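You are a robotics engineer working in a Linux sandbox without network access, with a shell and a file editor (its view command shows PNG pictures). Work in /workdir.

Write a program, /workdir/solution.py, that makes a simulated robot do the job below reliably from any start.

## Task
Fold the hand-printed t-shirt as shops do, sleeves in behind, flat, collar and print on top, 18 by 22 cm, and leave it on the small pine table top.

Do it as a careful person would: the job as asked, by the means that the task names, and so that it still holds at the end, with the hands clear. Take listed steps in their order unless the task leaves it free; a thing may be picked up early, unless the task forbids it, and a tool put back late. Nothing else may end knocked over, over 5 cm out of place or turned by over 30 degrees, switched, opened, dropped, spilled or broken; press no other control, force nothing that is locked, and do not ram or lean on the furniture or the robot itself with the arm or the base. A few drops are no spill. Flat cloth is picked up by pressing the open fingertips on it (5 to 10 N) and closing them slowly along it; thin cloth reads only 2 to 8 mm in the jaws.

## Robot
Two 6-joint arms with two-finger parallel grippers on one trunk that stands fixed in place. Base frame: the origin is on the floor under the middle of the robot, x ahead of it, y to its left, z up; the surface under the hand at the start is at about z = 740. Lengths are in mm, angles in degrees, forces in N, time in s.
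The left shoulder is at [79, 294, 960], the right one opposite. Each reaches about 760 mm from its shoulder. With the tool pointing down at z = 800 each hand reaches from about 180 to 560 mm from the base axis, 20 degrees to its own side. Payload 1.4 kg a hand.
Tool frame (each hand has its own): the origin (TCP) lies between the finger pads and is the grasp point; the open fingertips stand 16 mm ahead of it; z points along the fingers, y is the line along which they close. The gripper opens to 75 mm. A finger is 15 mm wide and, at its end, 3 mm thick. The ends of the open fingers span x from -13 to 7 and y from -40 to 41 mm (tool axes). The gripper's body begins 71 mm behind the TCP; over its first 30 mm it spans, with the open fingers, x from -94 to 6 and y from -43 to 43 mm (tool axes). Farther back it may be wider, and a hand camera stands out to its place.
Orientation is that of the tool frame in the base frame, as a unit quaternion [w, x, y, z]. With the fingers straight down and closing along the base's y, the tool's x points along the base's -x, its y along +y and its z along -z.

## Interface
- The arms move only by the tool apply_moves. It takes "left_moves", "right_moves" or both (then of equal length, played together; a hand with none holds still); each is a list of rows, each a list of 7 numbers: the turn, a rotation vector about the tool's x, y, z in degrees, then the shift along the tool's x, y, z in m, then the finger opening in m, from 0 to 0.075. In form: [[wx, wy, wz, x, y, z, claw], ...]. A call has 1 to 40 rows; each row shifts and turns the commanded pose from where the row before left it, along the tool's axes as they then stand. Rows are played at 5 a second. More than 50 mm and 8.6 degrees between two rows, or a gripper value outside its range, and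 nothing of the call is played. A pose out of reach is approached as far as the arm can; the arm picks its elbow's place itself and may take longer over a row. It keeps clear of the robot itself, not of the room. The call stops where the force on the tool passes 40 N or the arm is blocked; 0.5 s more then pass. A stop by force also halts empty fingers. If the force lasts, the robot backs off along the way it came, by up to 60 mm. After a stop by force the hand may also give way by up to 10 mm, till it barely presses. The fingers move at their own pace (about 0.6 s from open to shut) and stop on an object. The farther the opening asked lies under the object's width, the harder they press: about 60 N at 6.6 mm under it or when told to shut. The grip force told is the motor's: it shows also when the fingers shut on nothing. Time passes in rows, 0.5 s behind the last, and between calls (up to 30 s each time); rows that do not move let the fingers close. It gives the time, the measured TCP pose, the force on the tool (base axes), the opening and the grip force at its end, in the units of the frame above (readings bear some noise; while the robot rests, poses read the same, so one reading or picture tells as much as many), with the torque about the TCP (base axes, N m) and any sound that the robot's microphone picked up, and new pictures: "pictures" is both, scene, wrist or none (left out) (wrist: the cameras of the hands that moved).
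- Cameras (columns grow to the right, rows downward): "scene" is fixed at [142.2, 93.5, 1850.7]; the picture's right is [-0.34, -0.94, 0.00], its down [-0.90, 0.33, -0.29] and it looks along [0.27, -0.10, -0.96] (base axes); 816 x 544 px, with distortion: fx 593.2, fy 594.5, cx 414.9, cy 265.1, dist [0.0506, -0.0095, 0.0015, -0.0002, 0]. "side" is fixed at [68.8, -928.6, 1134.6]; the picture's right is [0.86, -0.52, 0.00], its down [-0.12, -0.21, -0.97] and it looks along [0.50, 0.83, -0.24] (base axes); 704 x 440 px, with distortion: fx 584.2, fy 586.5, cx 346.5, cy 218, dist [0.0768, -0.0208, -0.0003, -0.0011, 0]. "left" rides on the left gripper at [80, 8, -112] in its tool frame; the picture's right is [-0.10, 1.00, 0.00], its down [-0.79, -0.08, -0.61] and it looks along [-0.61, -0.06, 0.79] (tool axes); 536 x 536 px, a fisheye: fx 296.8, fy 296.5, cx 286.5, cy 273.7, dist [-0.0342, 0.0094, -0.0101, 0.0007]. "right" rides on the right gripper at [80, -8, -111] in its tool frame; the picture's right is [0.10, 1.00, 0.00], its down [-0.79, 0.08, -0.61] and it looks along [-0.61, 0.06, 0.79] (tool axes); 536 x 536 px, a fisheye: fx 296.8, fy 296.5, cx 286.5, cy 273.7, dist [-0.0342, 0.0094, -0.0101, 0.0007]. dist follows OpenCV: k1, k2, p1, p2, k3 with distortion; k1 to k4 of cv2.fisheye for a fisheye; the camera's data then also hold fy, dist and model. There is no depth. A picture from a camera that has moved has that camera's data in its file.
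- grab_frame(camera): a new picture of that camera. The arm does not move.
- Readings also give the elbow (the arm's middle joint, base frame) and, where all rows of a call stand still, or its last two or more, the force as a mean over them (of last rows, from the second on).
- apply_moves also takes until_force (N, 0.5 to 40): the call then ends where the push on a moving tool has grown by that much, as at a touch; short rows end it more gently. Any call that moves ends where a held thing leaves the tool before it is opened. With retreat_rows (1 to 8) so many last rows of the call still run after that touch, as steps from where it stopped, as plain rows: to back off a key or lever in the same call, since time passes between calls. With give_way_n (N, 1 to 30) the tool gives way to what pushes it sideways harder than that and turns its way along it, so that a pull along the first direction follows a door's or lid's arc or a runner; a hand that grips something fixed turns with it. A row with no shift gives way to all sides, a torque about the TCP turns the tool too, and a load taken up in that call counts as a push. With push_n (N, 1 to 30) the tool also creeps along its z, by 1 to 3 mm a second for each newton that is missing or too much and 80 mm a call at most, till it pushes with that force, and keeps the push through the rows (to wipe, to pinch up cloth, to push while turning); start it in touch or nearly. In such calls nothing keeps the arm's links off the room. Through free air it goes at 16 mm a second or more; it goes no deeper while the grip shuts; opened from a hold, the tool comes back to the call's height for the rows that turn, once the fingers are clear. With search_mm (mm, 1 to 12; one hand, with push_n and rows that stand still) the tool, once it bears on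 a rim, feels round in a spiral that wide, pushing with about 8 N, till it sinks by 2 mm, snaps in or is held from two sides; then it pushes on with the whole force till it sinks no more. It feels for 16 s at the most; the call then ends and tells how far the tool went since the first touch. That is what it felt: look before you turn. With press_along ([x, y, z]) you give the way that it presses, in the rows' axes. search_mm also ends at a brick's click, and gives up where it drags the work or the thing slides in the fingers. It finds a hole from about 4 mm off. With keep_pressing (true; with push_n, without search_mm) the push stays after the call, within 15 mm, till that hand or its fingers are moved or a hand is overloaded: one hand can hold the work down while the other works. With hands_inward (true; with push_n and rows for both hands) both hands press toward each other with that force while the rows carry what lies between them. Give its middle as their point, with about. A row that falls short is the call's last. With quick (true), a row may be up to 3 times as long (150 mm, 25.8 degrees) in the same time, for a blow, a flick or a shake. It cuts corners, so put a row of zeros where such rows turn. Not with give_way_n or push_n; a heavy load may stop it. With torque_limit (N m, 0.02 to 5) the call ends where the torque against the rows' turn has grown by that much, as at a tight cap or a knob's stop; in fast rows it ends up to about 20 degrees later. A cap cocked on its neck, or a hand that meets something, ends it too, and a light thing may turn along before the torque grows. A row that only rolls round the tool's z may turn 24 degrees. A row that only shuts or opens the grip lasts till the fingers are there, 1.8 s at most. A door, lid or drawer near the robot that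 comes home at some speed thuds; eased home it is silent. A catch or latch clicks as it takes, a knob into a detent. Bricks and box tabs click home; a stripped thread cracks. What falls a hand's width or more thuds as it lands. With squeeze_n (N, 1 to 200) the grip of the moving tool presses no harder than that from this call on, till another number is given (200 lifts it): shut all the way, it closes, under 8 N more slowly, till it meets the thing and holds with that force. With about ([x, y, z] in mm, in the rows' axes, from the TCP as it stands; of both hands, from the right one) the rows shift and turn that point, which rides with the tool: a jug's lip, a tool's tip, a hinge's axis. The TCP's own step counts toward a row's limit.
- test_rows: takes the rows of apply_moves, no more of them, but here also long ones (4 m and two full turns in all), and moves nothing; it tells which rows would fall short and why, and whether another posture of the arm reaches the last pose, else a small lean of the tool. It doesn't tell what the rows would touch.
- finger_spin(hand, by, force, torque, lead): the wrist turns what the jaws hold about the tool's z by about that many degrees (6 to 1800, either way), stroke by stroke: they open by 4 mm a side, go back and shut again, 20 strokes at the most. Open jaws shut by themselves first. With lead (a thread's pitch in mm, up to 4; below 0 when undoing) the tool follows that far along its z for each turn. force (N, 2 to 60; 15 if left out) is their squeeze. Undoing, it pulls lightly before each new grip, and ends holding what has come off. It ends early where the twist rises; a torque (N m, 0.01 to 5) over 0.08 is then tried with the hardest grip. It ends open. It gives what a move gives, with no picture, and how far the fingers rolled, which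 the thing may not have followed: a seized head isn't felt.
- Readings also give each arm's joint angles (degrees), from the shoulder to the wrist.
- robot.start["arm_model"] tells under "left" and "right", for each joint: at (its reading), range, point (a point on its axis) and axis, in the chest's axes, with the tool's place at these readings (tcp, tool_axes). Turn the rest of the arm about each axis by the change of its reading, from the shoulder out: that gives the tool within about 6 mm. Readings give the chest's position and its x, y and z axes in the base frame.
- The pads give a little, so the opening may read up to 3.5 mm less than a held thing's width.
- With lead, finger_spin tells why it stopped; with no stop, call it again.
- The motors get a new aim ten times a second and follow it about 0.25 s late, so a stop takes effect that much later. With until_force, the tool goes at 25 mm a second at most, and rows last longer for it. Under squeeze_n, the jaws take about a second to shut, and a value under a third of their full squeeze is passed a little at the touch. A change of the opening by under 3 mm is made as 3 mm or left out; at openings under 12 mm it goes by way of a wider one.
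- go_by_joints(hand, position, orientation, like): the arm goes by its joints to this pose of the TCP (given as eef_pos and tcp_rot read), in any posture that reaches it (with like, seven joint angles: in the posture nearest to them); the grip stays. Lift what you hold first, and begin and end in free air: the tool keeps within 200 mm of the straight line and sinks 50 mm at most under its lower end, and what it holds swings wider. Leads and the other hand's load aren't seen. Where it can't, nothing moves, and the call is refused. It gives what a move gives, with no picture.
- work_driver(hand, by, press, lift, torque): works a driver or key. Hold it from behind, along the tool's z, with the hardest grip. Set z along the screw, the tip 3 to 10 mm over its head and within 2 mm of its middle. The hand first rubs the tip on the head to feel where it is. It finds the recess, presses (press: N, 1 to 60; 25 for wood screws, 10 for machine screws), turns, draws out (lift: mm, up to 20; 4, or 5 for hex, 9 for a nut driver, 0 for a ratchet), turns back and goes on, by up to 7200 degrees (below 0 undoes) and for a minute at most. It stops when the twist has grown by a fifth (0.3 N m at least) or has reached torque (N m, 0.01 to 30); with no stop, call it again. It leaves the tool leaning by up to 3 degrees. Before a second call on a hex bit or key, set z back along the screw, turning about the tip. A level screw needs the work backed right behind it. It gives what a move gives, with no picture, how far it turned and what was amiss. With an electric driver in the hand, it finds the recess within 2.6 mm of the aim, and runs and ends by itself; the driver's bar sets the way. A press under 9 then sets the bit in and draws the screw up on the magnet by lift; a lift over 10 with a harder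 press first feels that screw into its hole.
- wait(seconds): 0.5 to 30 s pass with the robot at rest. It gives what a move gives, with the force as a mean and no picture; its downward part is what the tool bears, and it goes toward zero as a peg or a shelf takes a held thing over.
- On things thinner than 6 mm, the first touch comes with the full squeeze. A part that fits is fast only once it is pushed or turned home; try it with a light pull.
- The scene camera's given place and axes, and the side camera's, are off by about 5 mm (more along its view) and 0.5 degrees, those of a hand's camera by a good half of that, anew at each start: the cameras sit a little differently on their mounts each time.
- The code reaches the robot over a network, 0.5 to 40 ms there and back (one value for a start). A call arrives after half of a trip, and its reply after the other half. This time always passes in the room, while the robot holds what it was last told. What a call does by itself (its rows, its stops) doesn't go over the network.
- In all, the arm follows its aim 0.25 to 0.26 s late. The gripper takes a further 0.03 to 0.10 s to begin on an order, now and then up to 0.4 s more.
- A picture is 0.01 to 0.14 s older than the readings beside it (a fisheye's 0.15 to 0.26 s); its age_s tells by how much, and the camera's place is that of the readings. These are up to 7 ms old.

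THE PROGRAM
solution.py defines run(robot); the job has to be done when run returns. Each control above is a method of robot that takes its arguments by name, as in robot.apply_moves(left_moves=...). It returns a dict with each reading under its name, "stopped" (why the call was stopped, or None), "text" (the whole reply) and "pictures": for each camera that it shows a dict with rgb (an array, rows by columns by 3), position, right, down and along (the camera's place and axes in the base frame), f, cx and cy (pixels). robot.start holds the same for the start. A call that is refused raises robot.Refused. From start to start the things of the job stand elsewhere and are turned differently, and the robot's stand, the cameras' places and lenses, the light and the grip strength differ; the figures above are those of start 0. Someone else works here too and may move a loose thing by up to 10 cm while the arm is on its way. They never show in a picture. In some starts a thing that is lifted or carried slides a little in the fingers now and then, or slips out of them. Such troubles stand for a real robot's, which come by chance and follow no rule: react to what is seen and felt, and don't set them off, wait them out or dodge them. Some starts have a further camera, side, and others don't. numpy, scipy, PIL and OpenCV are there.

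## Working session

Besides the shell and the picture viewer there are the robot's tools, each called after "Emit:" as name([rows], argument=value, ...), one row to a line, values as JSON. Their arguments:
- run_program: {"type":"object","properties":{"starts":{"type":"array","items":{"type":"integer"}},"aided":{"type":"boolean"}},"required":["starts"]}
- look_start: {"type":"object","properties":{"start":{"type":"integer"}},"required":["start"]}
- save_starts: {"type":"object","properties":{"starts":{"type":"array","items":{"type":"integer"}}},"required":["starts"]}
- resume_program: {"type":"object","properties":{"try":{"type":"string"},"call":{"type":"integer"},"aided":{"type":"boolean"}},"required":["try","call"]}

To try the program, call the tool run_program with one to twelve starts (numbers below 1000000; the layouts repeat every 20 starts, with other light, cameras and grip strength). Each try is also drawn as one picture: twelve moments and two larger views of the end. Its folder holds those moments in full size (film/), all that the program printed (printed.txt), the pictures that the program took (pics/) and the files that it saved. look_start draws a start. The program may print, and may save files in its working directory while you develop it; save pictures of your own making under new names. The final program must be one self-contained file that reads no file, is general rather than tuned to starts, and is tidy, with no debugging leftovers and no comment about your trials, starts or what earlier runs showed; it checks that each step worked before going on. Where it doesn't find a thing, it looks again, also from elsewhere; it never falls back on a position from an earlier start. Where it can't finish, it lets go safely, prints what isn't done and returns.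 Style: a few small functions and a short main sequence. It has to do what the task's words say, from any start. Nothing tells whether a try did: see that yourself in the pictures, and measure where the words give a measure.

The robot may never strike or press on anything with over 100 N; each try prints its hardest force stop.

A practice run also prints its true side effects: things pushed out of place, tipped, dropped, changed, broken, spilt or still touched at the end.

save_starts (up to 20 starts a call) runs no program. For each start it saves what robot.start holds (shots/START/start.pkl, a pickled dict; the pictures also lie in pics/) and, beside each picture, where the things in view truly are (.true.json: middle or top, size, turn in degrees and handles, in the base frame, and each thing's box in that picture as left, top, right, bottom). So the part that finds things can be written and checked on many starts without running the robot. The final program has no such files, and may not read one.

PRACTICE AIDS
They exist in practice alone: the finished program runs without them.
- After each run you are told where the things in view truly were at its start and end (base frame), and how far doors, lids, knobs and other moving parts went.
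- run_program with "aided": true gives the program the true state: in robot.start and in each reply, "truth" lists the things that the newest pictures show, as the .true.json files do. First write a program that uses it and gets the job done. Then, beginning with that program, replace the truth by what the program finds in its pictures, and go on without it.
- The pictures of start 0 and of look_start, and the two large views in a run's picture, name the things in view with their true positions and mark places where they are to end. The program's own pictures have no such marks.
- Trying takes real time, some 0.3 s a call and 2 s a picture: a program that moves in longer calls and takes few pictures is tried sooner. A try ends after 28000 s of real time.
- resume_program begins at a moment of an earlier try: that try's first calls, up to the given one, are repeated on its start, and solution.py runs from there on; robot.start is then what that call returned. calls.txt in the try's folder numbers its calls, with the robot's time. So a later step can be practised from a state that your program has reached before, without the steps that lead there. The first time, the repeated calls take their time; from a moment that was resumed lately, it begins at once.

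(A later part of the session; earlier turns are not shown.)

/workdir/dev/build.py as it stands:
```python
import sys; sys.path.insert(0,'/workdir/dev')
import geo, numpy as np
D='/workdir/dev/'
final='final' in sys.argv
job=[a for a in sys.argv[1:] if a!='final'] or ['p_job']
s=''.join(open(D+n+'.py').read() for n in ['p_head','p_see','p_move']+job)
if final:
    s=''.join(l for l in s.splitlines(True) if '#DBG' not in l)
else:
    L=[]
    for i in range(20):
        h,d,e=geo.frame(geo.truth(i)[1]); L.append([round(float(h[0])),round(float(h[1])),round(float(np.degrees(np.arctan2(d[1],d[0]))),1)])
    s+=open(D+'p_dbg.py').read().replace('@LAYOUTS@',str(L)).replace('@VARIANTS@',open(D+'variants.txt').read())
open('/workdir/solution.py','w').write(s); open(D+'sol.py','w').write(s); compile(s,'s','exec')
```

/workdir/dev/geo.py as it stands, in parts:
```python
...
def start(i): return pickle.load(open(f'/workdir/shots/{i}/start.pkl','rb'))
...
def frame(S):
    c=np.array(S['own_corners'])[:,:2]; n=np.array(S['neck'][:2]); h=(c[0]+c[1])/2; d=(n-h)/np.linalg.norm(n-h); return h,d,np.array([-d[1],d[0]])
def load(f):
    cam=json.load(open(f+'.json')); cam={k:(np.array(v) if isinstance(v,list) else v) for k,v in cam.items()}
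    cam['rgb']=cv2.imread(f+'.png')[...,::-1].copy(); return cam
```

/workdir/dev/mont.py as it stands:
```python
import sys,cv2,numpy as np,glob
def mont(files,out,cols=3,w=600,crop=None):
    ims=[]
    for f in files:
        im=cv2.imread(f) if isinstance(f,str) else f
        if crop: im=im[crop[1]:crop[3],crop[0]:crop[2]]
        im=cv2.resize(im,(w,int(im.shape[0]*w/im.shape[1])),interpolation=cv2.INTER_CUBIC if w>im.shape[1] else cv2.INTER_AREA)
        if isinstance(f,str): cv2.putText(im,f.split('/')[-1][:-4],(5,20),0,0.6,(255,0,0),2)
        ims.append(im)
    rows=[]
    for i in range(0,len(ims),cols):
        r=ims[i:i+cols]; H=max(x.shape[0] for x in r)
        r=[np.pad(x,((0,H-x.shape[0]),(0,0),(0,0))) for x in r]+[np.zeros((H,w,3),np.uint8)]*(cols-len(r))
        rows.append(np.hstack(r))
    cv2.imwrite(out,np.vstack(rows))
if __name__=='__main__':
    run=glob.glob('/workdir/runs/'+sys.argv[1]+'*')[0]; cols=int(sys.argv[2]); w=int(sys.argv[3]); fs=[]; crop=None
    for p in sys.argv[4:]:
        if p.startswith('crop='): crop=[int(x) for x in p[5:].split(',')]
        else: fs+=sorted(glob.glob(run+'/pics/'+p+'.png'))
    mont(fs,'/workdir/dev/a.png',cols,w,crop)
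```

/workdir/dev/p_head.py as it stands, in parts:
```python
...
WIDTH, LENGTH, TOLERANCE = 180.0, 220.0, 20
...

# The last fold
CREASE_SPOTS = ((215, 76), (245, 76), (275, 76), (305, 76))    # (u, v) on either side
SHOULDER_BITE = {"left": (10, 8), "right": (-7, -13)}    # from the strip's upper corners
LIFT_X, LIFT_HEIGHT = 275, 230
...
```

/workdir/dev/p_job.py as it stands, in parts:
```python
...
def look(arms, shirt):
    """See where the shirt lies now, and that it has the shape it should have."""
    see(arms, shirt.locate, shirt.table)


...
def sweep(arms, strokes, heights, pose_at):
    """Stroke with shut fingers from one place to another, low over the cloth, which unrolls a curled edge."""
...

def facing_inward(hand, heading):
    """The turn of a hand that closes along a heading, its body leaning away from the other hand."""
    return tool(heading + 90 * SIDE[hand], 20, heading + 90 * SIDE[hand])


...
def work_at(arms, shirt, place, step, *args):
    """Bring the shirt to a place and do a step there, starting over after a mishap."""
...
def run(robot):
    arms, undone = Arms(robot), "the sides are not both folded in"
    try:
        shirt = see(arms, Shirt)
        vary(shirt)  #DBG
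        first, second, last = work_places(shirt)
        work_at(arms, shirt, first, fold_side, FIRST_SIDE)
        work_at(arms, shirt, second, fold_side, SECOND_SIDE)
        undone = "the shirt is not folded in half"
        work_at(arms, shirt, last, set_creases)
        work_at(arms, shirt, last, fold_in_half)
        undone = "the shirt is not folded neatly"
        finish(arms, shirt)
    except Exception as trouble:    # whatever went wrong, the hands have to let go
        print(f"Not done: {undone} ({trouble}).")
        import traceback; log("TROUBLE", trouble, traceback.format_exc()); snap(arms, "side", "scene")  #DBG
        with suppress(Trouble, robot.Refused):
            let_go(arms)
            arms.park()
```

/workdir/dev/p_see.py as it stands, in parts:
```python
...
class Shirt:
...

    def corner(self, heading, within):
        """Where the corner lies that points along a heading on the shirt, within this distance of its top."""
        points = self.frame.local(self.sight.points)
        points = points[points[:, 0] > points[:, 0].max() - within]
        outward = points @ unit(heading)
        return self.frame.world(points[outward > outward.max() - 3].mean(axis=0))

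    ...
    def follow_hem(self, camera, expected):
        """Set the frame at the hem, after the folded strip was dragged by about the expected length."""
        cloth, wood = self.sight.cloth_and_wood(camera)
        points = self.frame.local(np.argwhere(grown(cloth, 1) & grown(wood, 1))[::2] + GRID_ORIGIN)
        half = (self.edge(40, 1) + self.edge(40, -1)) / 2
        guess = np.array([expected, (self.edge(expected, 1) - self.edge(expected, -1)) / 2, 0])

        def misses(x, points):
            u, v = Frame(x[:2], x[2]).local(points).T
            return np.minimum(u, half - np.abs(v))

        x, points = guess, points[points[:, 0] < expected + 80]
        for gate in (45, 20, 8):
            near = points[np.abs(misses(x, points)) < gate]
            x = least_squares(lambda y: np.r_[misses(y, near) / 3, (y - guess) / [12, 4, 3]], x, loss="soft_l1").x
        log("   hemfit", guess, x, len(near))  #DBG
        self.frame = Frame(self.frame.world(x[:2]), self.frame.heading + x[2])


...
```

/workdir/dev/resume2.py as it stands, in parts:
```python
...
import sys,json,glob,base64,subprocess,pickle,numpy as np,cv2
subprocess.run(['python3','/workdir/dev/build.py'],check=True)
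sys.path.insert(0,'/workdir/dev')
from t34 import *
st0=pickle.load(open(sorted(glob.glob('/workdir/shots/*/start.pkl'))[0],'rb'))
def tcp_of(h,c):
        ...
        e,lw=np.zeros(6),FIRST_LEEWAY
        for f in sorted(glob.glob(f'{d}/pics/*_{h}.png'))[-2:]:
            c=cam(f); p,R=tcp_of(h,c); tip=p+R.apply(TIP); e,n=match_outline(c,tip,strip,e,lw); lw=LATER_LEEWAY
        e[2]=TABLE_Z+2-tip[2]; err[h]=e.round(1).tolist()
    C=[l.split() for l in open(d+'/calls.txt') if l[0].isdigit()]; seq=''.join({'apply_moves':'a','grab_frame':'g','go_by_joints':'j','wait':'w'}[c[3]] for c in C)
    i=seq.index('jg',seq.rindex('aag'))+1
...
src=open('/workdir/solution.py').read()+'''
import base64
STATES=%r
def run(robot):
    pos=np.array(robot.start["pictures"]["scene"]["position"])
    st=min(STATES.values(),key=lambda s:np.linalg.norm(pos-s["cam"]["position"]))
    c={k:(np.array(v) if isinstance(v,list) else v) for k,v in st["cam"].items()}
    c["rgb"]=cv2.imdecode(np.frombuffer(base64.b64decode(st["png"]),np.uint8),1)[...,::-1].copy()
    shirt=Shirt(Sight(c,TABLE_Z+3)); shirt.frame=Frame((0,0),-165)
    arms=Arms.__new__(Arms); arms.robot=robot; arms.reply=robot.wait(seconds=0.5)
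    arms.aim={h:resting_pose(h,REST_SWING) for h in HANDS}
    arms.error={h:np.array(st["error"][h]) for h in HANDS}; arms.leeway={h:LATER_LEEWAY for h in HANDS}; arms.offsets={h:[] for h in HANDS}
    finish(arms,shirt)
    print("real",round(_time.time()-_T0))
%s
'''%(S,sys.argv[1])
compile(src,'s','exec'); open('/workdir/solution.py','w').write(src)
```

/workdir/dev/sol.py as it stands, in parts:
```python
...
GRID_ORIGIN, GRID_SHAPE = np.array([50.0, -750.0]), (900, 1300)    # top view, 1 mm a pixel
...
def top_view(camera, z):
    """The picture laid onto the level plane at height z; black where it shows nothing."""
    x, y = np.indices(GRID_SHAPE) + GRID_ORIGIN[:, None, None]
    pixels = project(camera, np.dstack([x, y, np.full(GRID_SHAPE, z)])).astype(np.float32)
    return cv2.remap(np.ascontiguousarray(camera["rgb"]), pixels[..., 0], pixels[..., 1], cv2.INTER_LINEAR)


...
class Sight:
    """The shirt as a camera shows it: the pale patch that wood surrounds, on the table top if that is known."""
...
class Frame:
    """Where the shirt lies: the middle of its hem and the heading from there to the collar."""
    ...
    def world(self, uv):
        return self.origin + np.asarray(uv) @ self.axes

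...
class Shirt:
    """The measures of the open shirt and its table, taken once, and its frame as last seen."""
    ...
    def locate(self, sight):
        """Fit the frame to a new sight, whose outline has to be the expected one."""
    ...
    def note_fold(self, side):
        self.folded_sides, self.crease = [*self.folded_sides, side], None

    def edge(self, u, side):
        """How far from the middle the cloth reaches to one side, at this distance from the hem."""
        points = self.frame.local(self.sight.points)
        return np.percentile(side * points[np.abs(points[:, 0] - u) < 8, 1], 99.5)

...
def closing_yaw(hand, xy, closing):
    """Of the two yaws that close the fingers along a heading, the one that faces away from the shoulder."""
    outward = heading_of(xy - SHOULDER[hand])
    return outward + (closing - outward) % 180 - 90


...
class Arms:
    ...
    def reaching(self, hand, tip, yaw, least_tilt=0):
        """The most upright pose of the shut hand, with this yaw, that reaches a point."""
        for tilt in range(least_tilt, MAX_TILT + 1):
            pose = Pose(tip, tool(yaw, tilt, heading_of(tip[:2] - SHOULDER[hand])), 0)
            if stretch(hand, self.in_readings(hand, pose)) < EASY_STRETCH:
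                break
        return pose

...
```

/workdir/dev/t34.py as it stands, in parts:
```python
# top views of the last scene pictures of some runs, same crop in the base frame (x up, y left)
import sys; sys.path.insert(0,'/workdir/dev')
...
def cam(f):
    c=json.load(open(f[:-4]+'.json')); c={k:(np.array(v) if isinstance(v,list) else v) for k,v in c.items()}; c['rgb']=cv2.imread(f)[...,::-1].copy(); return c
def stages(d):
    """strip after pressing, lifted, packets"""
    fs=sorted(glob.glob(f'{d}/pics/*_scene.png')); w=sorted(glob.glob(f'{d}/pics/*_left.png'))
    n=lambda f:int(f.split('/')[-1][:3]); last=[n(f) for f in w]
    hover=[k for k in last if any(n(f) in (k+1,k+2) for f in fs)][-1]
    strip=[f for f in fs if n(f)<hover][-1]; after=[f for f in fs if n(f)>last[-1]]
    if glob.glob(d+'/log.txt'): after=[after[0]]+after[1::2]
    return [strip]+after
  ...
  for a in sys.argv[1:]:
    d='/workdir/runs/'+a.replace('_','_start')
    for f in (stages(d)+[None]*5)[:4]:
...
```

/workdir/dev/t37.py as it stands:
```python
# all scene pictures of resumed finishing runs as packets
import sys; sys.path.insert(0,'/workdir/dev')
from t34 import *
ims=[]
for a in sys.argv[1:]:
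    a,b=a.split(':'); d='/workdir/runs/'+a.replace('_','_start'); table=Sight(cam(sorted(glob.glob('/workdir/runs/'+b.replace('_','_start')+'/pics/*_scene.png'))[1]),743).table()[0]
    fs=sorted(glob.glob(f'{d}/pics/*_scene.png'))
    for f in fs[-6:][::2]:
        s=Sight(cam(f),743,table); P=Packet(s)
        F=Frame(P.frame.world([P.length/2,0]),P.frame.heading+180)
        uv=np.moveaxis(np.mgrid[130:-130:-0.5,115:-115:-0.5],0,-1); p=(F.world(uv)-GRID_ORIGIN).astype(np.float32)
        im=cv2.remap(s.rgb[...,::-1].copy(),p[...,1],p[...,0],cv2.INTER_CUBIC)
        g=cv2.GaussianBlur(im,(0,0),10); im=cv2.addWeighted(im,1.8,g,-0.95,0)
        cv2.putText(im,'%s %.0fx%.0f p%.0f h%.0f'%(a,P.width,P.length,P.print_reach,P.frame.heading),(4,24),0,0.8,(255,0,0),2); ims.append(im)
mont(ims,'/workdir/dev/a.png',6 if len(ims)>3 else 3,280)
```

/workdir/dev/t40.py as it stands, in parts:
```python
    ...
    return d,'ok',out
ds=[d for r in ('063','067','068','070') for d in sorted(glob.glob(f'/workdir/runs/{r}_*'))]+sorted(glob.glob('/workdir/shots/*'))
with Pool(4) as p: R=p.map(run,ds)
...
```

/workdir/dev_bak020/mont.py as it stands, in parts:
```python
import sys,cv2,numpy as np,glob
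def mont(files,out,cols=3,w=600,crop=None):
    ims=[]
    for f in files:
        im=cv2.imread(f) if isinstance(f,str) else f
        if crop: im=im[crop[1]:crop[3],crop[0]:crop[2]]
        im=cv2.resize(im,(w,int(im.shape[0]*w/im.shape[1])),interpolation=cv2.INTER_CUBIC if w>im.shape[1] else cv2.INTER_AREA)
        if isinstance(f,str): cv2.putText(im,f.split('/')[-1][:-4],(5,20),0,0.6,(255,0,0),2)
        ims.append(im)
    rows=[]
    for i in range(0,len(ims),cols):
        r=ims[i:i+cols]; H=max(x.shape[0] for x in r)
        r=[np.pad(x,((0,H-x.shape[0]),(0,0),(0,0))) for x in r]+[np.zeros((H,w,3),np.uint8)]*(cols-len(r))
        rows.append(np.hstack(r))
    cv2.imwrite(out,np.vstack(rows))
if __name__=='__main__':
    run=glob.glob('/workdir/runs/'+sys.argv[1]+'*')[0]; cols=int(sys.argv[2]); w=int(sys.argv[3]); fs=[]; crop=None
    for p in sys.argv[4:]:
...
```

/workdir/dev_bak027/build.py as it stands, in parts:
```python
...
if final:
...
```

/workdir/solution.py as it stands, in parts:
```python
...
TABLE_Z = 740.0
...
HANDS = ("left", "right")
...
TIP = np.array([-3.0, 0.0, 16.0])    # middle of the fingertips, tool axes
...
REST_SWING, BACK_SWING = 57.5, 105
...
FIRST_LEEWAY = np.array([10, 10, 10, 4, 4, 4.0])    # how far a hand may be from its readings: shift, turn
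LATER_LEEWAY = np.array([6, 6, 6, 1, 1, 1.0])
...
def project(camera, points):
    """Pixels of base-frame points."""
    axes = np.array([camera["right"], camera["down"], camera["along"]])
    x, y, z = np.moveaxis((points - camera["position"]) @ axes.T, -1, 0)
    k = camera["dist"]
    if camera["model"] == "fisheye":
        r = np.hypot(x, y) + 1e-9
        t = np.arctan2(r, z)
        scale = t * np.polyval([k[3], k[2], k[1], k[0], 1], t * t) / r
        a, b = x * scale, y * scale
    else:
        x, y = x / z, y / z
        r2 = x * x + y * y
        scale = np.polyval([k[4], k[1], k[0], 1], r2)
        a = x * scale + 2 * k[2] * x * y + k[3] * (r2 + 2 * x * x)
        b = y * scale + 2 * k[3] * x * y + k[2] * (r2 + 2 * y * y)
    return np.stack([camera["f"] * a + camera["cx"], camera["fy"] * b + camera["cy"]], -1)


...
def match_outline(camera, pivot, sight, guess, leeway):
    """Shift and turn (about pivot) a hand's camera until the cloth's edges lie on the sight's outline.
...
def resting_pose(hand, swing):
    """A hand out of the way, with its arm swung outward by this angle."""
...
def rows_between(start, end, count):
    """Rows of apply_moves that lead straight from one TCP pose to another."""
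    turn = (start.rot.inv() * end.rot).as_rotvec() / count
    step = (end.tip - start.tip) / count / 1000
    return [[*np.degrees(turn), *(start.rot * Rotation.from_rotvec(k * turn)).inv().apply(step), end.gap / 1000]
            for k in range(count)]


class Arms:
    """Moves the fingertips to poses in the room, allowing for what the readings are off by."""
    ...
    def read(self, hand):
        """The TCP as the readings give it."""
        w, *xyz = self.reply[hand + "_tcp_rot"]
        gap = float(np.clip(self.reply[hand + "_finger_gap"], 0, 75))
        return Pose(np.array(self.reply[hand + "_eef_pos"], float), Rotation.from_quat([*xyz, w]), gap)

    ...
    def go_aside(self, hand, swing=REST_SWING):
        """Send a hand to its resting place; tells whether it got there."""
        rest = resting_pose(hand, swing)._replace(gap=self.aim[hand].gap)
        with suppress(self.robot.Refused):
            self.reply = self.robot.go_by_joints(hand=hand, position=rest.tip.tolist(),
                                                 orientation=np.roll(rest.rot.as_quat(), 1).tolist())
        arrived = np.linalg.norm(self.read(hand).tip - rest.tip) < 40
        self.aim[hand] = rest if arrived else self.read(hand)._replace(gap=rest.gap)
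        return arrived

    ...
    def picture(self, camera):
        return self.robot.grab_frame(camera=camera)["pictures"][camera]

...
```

View /workdir/dev/a.png

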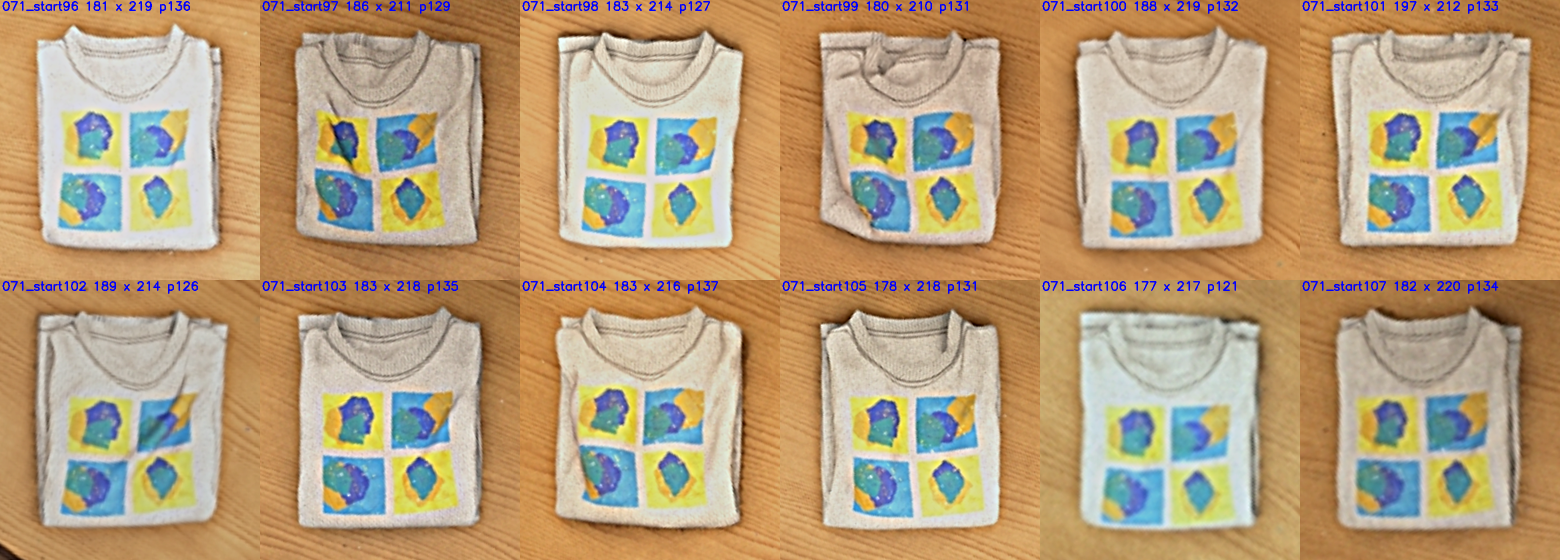

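```bash
cd /workdir; cat > dev/t41.py <<'EOF'
# the shirt after each look, in its own frame
import sys; sys.path.insert(0,'/workdir/dev')
from t34 import *
from multiprocessing import Pool
def looks(d):
    fs=sorted(glob.glob(f'{d}/pics/*_scene.png')); n=lambda f:int(f.split('/')[-1][:3]); w=[n(f) for f in glob.glob(f'{d}/pics/*_left.png')]
    L=[f for f in fs[1:] if not any(n(f)-k in (1,2) for k in w)]; return [f for f in L if n(f)<=n(stages(d)[0])]
def one(a):
    d='/workdir/runs/'+a.replace('_','_start'); L=looks(d); sh=Shirt(Sight(cam(L[0]),743)); ims=[]; txt=a
    for f in L[1:]:
        s=Sight(cam(f),743,sh.table); area=s.mask.sum()/(sh.depth>0).sum()
        k=0 if area>0.87 else 1 if area>0.6 else 2
        if k==0: continue
        if k>len(sh.folded_sides): sh.note_fold([-1,1][k-1])
        ax=np.linalg.eigh(np.cov(s.points.T))[1][:,1]
        sh.frame=Frame((0,0),-165 if (k==2 and abs(ax[0])>0.7) else -80)
        try: sh.locate(s)
        except Trouble: continue
        uv=np.moveaxis(np.mgrid[470:-30:-1,-190:130:1],0,-1); p=(sh.frame.world(uv*[1,-1])-GRID_ORIGIN).astype(np.float32)
        im=cv2.remap(s.rgb[...,::-1].copy(),p[...,1],p[...,0],cv2.INTER_CUBIC); g=cv2.GaussianBlur(im,(0,0),10); im=cv2.addWeighted(im,1.9,g,-1.0,0)
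        e=[round(sh.edge(u,-1)+(sh.edge(u,1) if k==2 else 0)) for u in (30,120,220,320)]; txt+=' %s'%e
        cv2.putText(im,a+' %s'%e[:2],(4,20),0,0.7,(255,0,0),2); ims.append(im)
    return (ims+[ims[-1]*0]*5)[:5],txt
args=sys.argv[1:]
if '_' not in args[0]: args=[d.split('/')[-1].replace('start','') for r in args for d in sorted(glob.glob(f'/workdir/runs/{r}_*'))]
with Pool(4) as p: R=p.map(one,args)
for _,t in R: print(t)
mont([i for r,_ in R[:4] for i in r],'/workdir/dev/a.png',10,190)
EOF
python3 dev/t41.py 071_101 071_102 068_82 071_105
```

```text
071_101 [88, 90, 85, 85] [88, 87, 84, 83] [185, 178, 171, 164] [187, 182, 171, 165] [190, 185, 166, 164]
071_102 [84, 86, 85, 83] [86, 86, 85, 82] [177, 177, 171, 164] [183, 178, 171, 166] [184, 181, 164, 161]
068_82 [90, 89, 85, 83] [95, 89, 85, 83] [186, 187, 184, 179] [190, 194, 184, 177] [110, 193, 188, 178]
071_105 [92, 92, 91, 89] [92, 89, 89, 89] [90, 90, 91, 89] [171, 174, 173, 171] [174, 174, 173, 170] [174, 177, 172, 170]
```

View /workdir/dev/a.png

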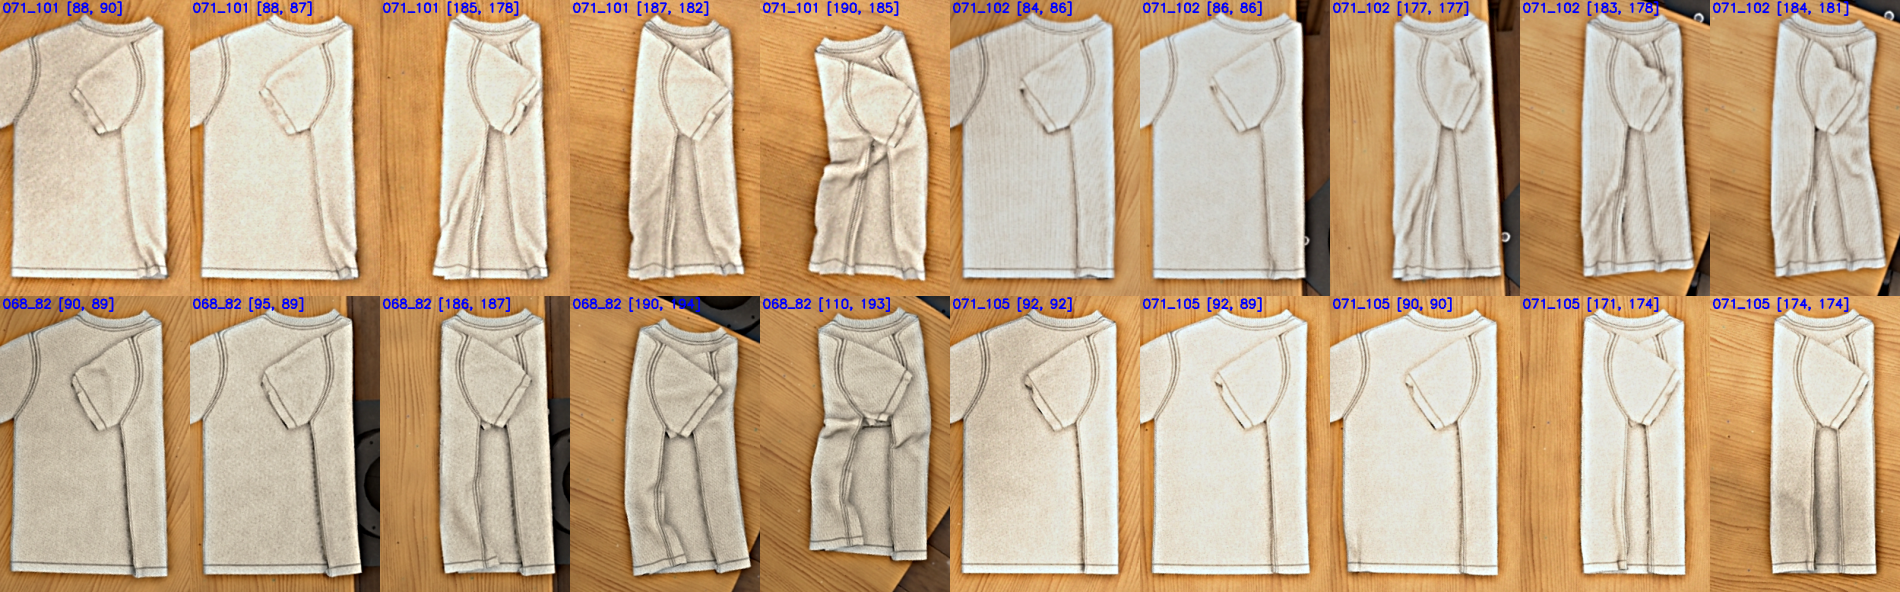

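```bash
cd /workdir; cat > dev/resume3.py <<'EOF'
# builds a solution.py that resumes tries after the second side fold; argv[1] = body of job(arms, shirt)
import sys,json,glob,base64,subprocess,pickle,numpy as np,cv2
subprocess.run(['python3','/workdir/dev/build.py'],check=True)
sys.path.insert(0,'/workdir/dev')
from t34 import *
st0=pickle.load(open(sorted(glob.glob('/workdir/shots/*/start.pkl'))[0],'rb'))
def tcp_of(h,c):
    w,*xyz=st0[h+'_tcp_rot']; R0=Rotation.from_quat([*xyz,w]); c0=st0['pictures'][h]
    ax=lambda c:Rotation.from_matrix(np.array([c['right'],c['down'],c['along']]).T)
    R=ax(c)*(R0.inv()*ax(c0)).inv(); p=R0.inv().apply(np.array(c0['position'])-st0[h+'_eef_pos'])
    return np.array(c['position'])-R.apply(p),R
S={}
for name in sys.argv[2:]:
    d='/workdir/runs/'+name.replace('_','_start'); fs=sorted(glob.glob(d+'/pics/*_scene.png')); n=lambda f:int(f.split('/')[-1][:3])
    W={h:sorted(glob.glob(f'{d}/pics/*_{h}.png'))[-5:-3] for h in HANDS}
    table=Sight(cam(fs[1]),743).table()[0]; strip=Sight(cam([f for f in fs if n(f)<n(W['left'][0])][-1]),743,table); err={}
    for h in HANDS:
        e,lw=np.zeros(6),FIRST_LEEWAY
        for f in W[h]:
            c=cam(f); p,R=tcp_of(h,c); tip=p+R.apply(TIP); e,k=match_outline(c,tip,strip,e,lw); lw=LATER_LEEWAY
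        e[2]=TABLE_Z+1-tip[2]; err[h]=e.round(1).tolist()
    C=[l.split() for l in open(d+'/calls.txt') if l[0].isdigit()]; seq=''.join({'apply_moves':'a','grab_frame':'g','go_by_joints':'j','wait':'w'}[c[3]] for c in C)
    J=[i+1 for i in range(len(seq)) if seq[i:i+2]=='jg']
    S[name]=dict(error=err,cam=json.load(open(fs[1][:-4]+'.json')),png=base64.b64encode(cv2.imencode('.jpg',cv2.imread(fs[1]),[1,97])[1]).decode())
    print(name,'looks at calls',[C[i][0] for i in J],err)
src=open('/workdir/solution.py').read()+'''
import base64
STATES=%r
def widths(shirt): print([round(shirt.edge(u,1)+shirt.edge(u,-1)) for u in (30,120,220,320)],round(shirt.frame.heading))
def run(robot):
    pos=np.array(robot.start["pictures"]["scene"]["position"])
    st=min(STATES.values(),key=lambda s:np.linalg.norm(pos-s["cam"]["position"]))
    c={k:(np.array(v) if isinstance(v,list) else v) for k,v in st["cam"].items()}
    c["rgb"]=cv2.imdecode(np.frombuffer(base64.b64decode(st["png"]),np.uint8),1)[...,::-1].copy()
    shirt=Shirt(Sight(c,TABLE_Z+3)); shirt.folded_sides=[-1,1]; shirt.frame=Frame((320,100),-91)
    arms=Arms.__new__(Arms); arms.robot=robot; arms.reply=robot.wait(seconds=0.5)
    arms.aim={h:resting_pose(h,REST_SWING) for h in HANDS}
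    arms.error={h:np.array(st["error"][h]) for h in HANDS}; arms.leeway={h:LATER_LEEWAY for h in HANDS}; arms.offsets={h:[] for h in HANDS}
    shirt.locate(Sight(robot.start["pictures"]["scene"],TABLE_Z+3,shirt.table)); widths(shirt)
    job(arms,shirt)
    print("real",round(_time.time()-_T0))
%s
'''%(S,sys.argv[1])
compile(src,'s','exec'); open('/workdir/solution.py','w').write(src)
EOF
python3 dev/resume3.py '
def job(arms, shirt):
    for height in (15, 11, 7):
        frame = shirt.frame
        def pose_at(hand, tip): return arms.reaching(hand, tip, closing_yaw(hand, tip[:2], frame.heading + 90))
        sweep(arms, {"left": frame.world([[40, shirt.edge(40, 1) - 15], [40, 15]])}, {"left": height}, pose_at)
        look(arms, shirt); widths(shirt)
' 071_101 071_102 068_82
```

```text
071_101 looks at calls ['4', '21', '53', '70', '103', '122', '142', '161', '173', '189'] {'left': [-7.7, -10.5, 1.3, -1.5, -1.3, 0.4], 'right': [-4.5, 0.2, 0.1, -0.5, 1.1, -1.3]}
071_102 looks at calls ['4', '20', '52', '68', '101', '123', '143', '162', '174', '190'] {'left': [5.9, -7.9, -1.4, -0.3, -1.3, -5.0], 'right': [2.9, -13.1, -1.4, -1.4, 1.7, 1.5]}
068_82 looks at calls ['4', '21', '53', '69', '102', '122', '142', '160', '172', '188'] {'left': [15.7, -0.7, -2.2, 0.0, -1.1, -5.4], 'right': [4.0, -8.2, -2.3, -0.2, 1.8, 0.8]}
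```

Emit:
resume_program(try="071_start101", call=103)

```text
start 101: the program ran to its end; ended at 187 s after 37 calls; force stops 0; side effects: none; picture: runs/072_start101/film.png
truly, at the start (base frame, mm): small pine table top top [470.0, -139.0, 740.0], turned -90.0 degrees; hand-printed t-shirt middle [438.0, -157.0, 742.0], its own corners (two of the hem, then the upper outer ends) [[210.0, -327.0, 742.0], [204.0, 6.0, 742.0], [549.0, 97.0, 742.0], [557.0, -407.0, 742.0]], the middle of its top edge [641.0, -153.0, 742.0], 100% lying open
truly, at the end (base frame, mm): small pine table top top [470.0, -139.0, 740.0], turned -90.0 degrees; hand-printed t-shirt middle [319.0, -120.0, 747.0], its own corners (two of the hem, then the upper outer ends) [[232.0, 91.0, 759.0], [310.0, 100.0, 754.0], [254.0, -220.0, 764.0], [393.0, -204.0, 750.0]], the middle of its top edge [338.0, -318.0, 742.0], 49% lying open; red boat layer middle [295.0, -650.0, 791.0], turned -90.0 degrees; green dune layer middle [338.0, -649.0, 791.0], turned -90.0 degrees; yellow sky layer middle [379.0, -650.0, 791.0], turned -90.0 degrees; blue wave layer middle [421.0, -650.0, 791.0], turned -90.0 degrees; layer stand middle [400.0, -650.0, 751.0], turned -90.0 degrees; white window layer middle [461.0, -649.0, 791.0], turned -90.0 degrees; purple cliff layer middle [505.0, -649.0, 791.0], turned -90.0 degrees; tunnel card plinth middle [375.0, -839.0, 750.0], turned -90.0 degrees
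[185, 178, 170, 164] -91
[176, 177, 171, 164] -91
[165, 175, 170, 165] -90
[168, 174, 168, 164] -82
real 811
```

Emit:
resume_program(try="068_start82", call=102)

```text
start 82: the program ran to its end; ended at 181 s after 37 calls; force stops 0; side effects: none; picture: runs/073_start82/film.png
truly, at the start (base frame, mm): small pine table top top [570.0, -189.0, 740.0], turned -90.0 degrees; hand-printed t-shirt middle [563.0, -212.0, 742.0], its own corners (two of the hem, then the upper outer ends) [[349.0, -401.0, 742.0], [316.0, -69.0, 742.0], [653.0, 50.0, 743.0], [702.0, -452.0, 743.0]], the middle of its top edge [765.0, -193.0, 742.0], 100% lying open
truly, at the end (base frame, mm): small pine table top top [570.0, -189.0, 740.0], turned -90.0 degrees; hand-printed t-shirt middle [344.0, -115.0, 747.0], its own corners (two of the hem, then the upper outer ends) [[296.0, 113.0, 758.0], [317.0, 85.0, 757.0], [298.0, -217.0, 758.0], [413.0, -214.0, 751.0]], the middle of its top edge [351.0, -314.0, 742.0], 50% lying open; red boat layer middle [395.0, -700.0, 791.0], turned -90.0 degrees; green dune layer middle [438.0, -699.0, 791.0], turned -90.0 degrees; yellow sky layer middle [479.0, -700.0, 791.0], turned -90.0 degrees; blue wave layer middle [521.0, -700.0, 791.0], turned -90.0 degrees; layer stand middle [500.0, -700.0, 751.0], turned -90.0 degrees
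[186, 187, 184, 179] -92
[184, 186, 183, 179] -92
[165, 175, 182, 179] -90
[156, 173, 180, 178] -86
real 1003
```

```bash
cd /workdir; cat > dev/t42.py <<'EOF'
import sys; sys.path.insert(0,'/workdir/dev')
from t34 import *
ims=[]
for a in sys.argv[1:]:
    d='/workdir/runs/'+a.replace('_','_start')
    for f in sorted(glob.glob(f'{d}/pics/*_scene.png'))[-4:]:
        t=top_view(cam(f),743)[130:430,390:920][::-1,::-1,::-1].copy()
        g=cv2.GaussianBlur(t,(0,0),10); t=cv2.addWeighted(t,1.9,g,-1.0,0)
        cv2.putText(t,a+' '+f[-13:-10],(4,20),0,0.7,(255,0,0),2); ims.append(t)
mont(ims,'/workdir/dev/a.png',4,450)
EOF
python3 dev/t42.py 072_101 073_82; python3 dev/t41.py 070 071 068 | cut -c1-140; python3 dev/t42.py 072_101 073_82
```

```text
070_84 [92, 93, 91, 87] [96, 91, 89, 87] [166, 171, 173, 173] [173, 174, 175, 173] [174, 177, 171, 173]
070_85 [94, 94, 91, 87] [93, 90, 89, 88] [171, 172, 172, 166] [173, 172, 173, 168] [175, 176, 172, 163]
070_86 [84, 84, 82, 83] [84, 82, 81, 82] [172, 177, 173, 171] [171, 171, 172, 171] [173, 174, 166, 166]
070_87 [87, 88, 85, 83] [88, 86, 84, 83] [173, 175, 172, 170] [175, 175, 173, 170] [176, 177, 161, 168]
070_88 [85, 85, 83, 82] [86, 85, 82, 81] [171, 174, 175, 175] [173, 175, 175, 175] [174, 179, 172, 180]
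070_89 [91, 94, 93, 88] [90, 91, 90, 89] [172, 175, 175, 168] [174, 176, 176, 170] [175, 178, 172, 171]
070_90 [90, 91, 88, 86] [92, 89, 86, 84] [174, 175, 175, 175] [178, 174, 176, 174] [179, 178, 172, 178]
070_91 [83, 89, 90, 87] [86, 90, 89, 87] [84, 88, 89, 87] [174, 177, 175, 170] [175, 178, 176, 171] [177, 180, 174, 169]
070_92 [82, 83, 81, 79] [82, 82, 80, 79] [173, 177, 176, 173] [174, 177, 178, 173] [174, 180, 167, 177]
070_93 [89, 89, 85, 85] [89, 87, 86, 85] [172, 172, 170, 168] [171, 172, 170, 168] [173, 173, 173, 167] [175, 177, 154, 174]
070_94 [90, 91, 91, 87] [89, 88, 87, 86] [173, 176, 176, 173] [174, 176, 177, 173] [175, 179, 176, 173]
070_95 [83, 85, 83, 83] [81, 83, 81, 81] [174, 178, 180, 180] [176, 177, 181, 180] [178, 181, 176, 180]
071_100 [86, 91, 91, 88] [87, 89, 88, 87] [175, 184, 183, 180] [176, 183, 183, 179] [176, 185, 176, 176]
071_101 [88, 90, 85, 85] [88, 87, 84, 83] [185, 178, 171, 164] [187, 182, 171, 165] [190, 185, 166, 164]
071_102 [84, 86, 85, 83] [86, 86, 85, 82] [177, 177, 171, 164] [183, 178, 171, 166] [184, 181, 164, 161]
071_103 [91, 91, 89, 86] [92, 90, 88, 87] [175, 179, 179, 176] [177, 178, 179, 176] [179, 181, 170, 176]
071_104 [86, 89, 87, 85] [89, 87, 85, 86] [173, 178, 180, 178] [178, 180, 180, 178] [178, 183, 183, 178]
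071_105 [92, 92, 91, 89] [92, 89, 89, 89] [90, 90, 91, 89] [171, 174, 173, 171] [174, 174, 173, 170] [174, 177, 172, 170]
071_106 [94, 92, 89, 89] [94, 91, 88, 88] [174, 176, 173, 172] [174, 174, 175, 173] [176, 176, 162, 169]
071_107 [93, 91, 88, 87] [93, 88, 88, 87] [173, 174, 174, 171] [176, 175, 176, 171] [177, 178, 171, 173]
071_96 [92, 91, 88, 87] [91, 87, 84, 83] [179, 179, 179, 176] [180, 177, 179, 175] [181, 181, 177, 168]
071_97 [85, 85, 83, 84] [86, 84, 82, 83] [172, 180, 180, 181] [174, 180, 182, 180] [176, 183, 176, 180]
071_98 [93, 91, 88, 87] [92, 88, 86, 86] [171, 172, 172, 172] [173, 171, 172, 172] [174, 173, 169, 170]
071_99 [90, 91, 89, 87] [90, 88, 87, 86] [175, 177, 177, 176] [176, 176, 177, 175] [177, 180, 178, 174]
068_72 [100, 93, 92, 92] [101, 91, 91, 92] [174, 173, 171, 169] [184, 174, 173, 170] [180, 177, 172, 170]
068_73 [92, 89, 87, 87] [92, 88, 86, 86] [173, 172, 172, 169] [175, 171, 174, 169] [178, 175, 168, 170]
068_74 [94, 92, 90, 87] [95, 89, 88, 87] [174, 174, 173, 168] [176, 173, 173, 169] [177, 176, 173, 163]
068_75 [86, 85, 83, 81] [86, 82, 81, 80] [171, 170, 172, 169] [173, 172, 173, 170] [176, 179, 168, 172]
068_76 [83, 91, 92, 89] [86, 90, 89, 89] [176, 180, 175, 172] [183, 183, 177, 172] [184, 188, 172, 170]
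068_77 [88, 88, 83, 83] [90, 85, 82, 83] [169, 164, 149, 145] [175, 168, 161, 158] [175, 168, 160, 155]
068_78 [92, 92, 89, 89] [93, 90, 89, 88] [177, 179, 178, 175] [179, 177, 178, 175] [180, 180, 169, 178]
068_79 [91, 91, 89, 87] [91, 88, 87, 86] [174, 174, 174, 172] [175, 173, 175, 173] [176, 175, 166, 175]
068_80 [93, 92, 90, 89] [92, 88, 86, 87] [176, 177, 176, 175] [176, 176, 177, 175] [177, 178, 166, 171]
068_81 [91, 92, 90, 86] [90, 90, 88, 86] [176, 179, 180, 176] [176, 179, 179, 175] [178, 182, 175, 174]
068_82 [90, 89, 85, 83] [95, 89, 85, 83] [186, 187, 184, 179] [190, 194, 184, 177] [110, 193, 188, 178]
068_83 [94, 90, 86, 84] [92, 86, 84, 83] [176, 177, 176, 174] [178, 177, 178, 174] [165, 180, 172, 174]
```

View /workdir/dev/a.png

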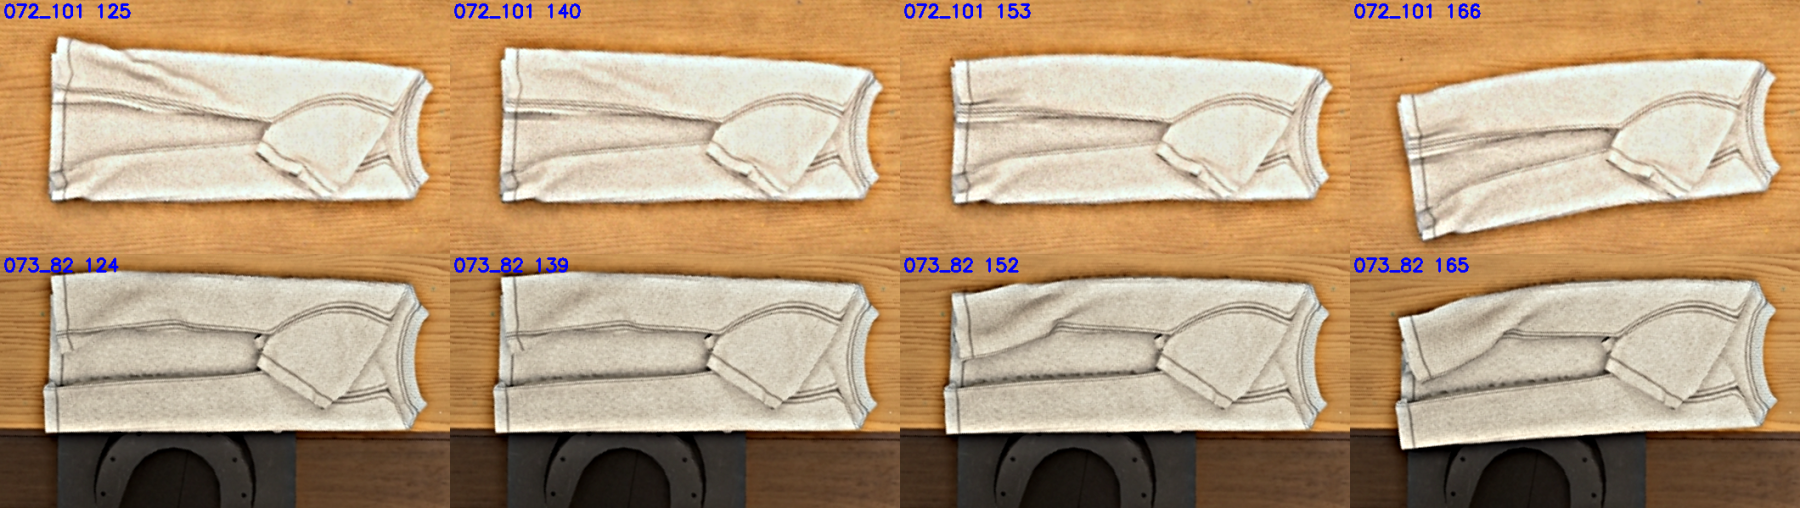

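```bash
cd /workdir; python3 - <<'EOF'
p='/workdir/dev/p_job.py'; s=open(p).read()
s=s.replace('''def facing_inward(hand, heading):''','''def narrow_hem(arms, shirt):
    """Stroke the second side inward at the hem, lower each time, as long as the strip is too wide there."""
    def pose_at(hand, tip):
        return arms.reaching(hand, tip, closing_yaw(hand, tip[:2], shirt.frame.heading + 90))

    for height in HEM_STROKE_HEIGHTS:
        if shirt.width(HEM_STROKE_U) <= WIDTH:
            return
        stroke = [[HEM_STROKE_U, v] for v in (shirt.edge(HEM_STROKE_U, 1) - 15, 15)]
        sweep(arms, {"left": shirt.frame.world(stroke)}, {"left": height}, pose_at)
        look(arms, shirt)


def facing_inward(hand, heading):''')
s=s.replace('''        undone = "the shirt is not folded in half"
''','''        undone = "the shirt is not folded in half"
        work_at(arms, shirt, second, narrow_hem)
''')
open(p,'w').write(s)
p='/workdir/dev/p_head.py'; s=open(p).read()
s=s.replace('''
# The last fold
''','''HEM_STROKE_U, HEM_STROKE_HEIGHTS = 45, (15, 12)

# The last fold
''')
open(p,'w').write(s)
p='/workdir/dev/p_see.py'; s=open(p).read()
s=s.replace('''    def corner(self, heading, within):''','''    def width(self, u):
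        return self.edge(u, 1) + self.edge(u, -1)

    def corner(self, heading, within):''')
s=s.replace("half = (self.edge(40, 1) + self.edge(40, -1)) / 2","half = self.width(40) / 2")
open(p,'w').write(s)
EOF
sed -n 50,72p dev/p_head.py
python3 dev/resume3.py '
def job(arms, shirt):
    first, second, last = work_places(shirt)
    work_at(arms, shirt, second, narrow_hem); widths(shirt)
    work_at(arms, shirt, last, set_creases); widths(shirt)
    work_at(arms, shirt, last, fold_in_half)
    finish(arms, shirt)
' 071_101 068_82
```

```text
# The side folds, for which the left hand takes the hem and the right one the cuff. The outer finger
# starts at bite from the cloth's corner; dip rolls it down where the arm's give would lift it.
FIRST_SIDE = SideFold(side=-1, bite={"left": (0, -5), "right": (4.5, 0)}, dip={"left": 0, "right": 0},
                      allowance={"left": 1.5, "right": 6}, sweep_height={"left": 17, "right": 15})
SECOND_SIDE = SideFold(side=1, bite={"left": (0, -5), "right": (8, -5)}, dip={"left": 0, "right": 3},
                       allowance={"left": -19, "right": -7}, sweep_height={"left": 21, "right": 19})
HEM_U = 30
OUTWARD = {"left": 90, "right": 76}    # headings on the shirt: square to the body's edge, and down the sleeve
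OPENING = {"left": 30, "right": 33}
LET_GO_ANGLE = {"left": 140, "right": 160}    # of the swing about the crease
SLACK = {"left": 14, "right": 24}    # given to the cloth late in that swing, so that it drags nothing
RUN_UP = {"left": 22, "right": 32}
SWEEP_LINES = ({"left": 8, "right": -12}, {"right": -34})    # along u, from where the hands held the cloth
HEM_STROKE_U, HEM_STROKE_HEIGHTS = 45, (15, 12)

# The last fold
CREASE_SPOTS = ((215, 76), (245, 76), (275, 76), (305, 76))    # (u, v) on either side
SHOULDER_BITE = {"left": (10, 8), "right": (-7, -13)}    # from the strip's upper corners
LIFT_X, LIFT_HEIGHT = 275, 230
LAY_ANGLES, LAY_ASIDE = (90, 160), (-20, -3)    # the swing about the crease, and its v at either end
SPREAD, FOLD_ALLOWANCE = 4, 12
RELEASE_GAP, FOLLOW_THROUGH = 24, np.array([-50, 0, -10])
STROKE_HEIGHTS = (33, 29, 25)
071_101 looks at calls ['4', '21', '53', '70', '103', '122', '142', '161', '173', '189'] {'left': [-7.7, -10.5, 1.3, -1.5, -1.3, 0.4], 'right': [-4.5, 0.2, 0.1, -0.5, 1.1, -1.3]}
068_82 looks at calls ['4', '21', '53', '69', '102', '122', '142', '160', '172', '188'] {'left': [15.7, -0.7, -2.2, 0.0, -1.1, -5.4], 'right': [4.0, -8.2, -2.3, -0.2, 1.8, 0.8]}
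```

Emit:
resume_program(try="068_start82", call=102)

```text
start 82: the program ran to its end; ended at 299 s after 124 calls; force stops 0; side effects: none; picture: runs/074_start82/film.png
truly, at the start (base frame, mm): small pine table top top [570.0, -189.0, 740.0], turned -90.0 degrees; hand-printed t-shirt middle [563.0, -212.0, 742.0], its own corners (two of the hem, then the upper outer ends) [[349.0, -401.0, 742.0], [316.0, -69.0, 742.0], [653.0, 50.0, 743.0], [702.0, -452.0, 743.0]], the middle of its top edge [765.0, -193.0, 742.0], 100% lying open
truly, at the end (base frame, mm): small pine table top top [570.0, -189.0, 740.0], turned -90.0 degrees; hand-printed t-shirt middle [426.0, -54.0, 754.0], its own corners (two of the hem, then the upper outer ends) [[492.0, 38.0, 750.0], [509.0, -20.0, 758.0], [435.0, -1.0, 758.0], [474.0, -93.0, 763.0]], the middle of its top edge [505.0, 10.0, 747.0], 27% lying open; red boat layer middle [395.0, -700.0, 791.0], turned -90.0 degrees; green dune layer middle [438.0, -699.0, 791.0], turned -90.0 degrees; yellow sky layer middle [479.0, -700.0, 791.0], turned -90.0 degrees; blue wave layer middle [521.0, -700.0, 791.0], turned -90.0 degrees; layer stand middle [500.0, -700.0, 751.0], turned -90.0 degrees; white window layer middle [561.0, -699.0, 791.0], turned -90.0 degrees
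[186, 187, 184, 179] -92
[172, 178, 182, 179] -90
[188, 188, 171, 176] -153
The folded shirt measures 190 by 218 mm.
real 751
```

```bash
cd /workdir; python3 dev/t37.py 074_82:068_82; python3 dev/build.py final; python3 dev/names.py | head -3; awk 'length>120' solution.py; grep -n -i "DBG\|log(\|snap(\|trial\|start [0-9]" solution.py; cp solution.py final_v4.py; diff final_v3.py final_v4.py
```

```text
undefined {}
unused ['_', '__init__', 'run']
shirt set()
62a63
> HEM_STROKE_U, HEM_STROKE_HEIGHTS = 45, (15, 12)
331a333,335
>     def width(self, u):
>         return self.edge(u, 1) + self.edge(u, -1)
> 
353c357
<         half = (self.edge(40, 1) + self.edge(40, -1)) / 2
---
>         half = self.width(40) / 2
885a890,902
> def narrow_hem(arms, shirt):
>     """Stroke the second side inward at the hem, lower each time, as long as the strip is too wide there."""
>     def pose_at(hand, tip):
>         return arms.reaching(hand, tip, closing_yaw(hand, tip[:2], shirt.frame.heading + 90))
> 
>     for height in HEM_STROKE_HEIGHTS:
>         if shirt.width(HEM_STROKE_U) <= WIDTH:
>             return
>         stroke = [[HEM_STROKE_U, v] for v in (shirt.edge(HEM_STROKE_U, 1) - 15, 15)]
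>         sweep(arms, {"left": shirt.frame.world(stroke)}, {"left": height}, pose_at)
>         look(arms, shirt)
> 
> 
1002a1020
>         work_at(arms, shirt, second, narrow_hem)
```

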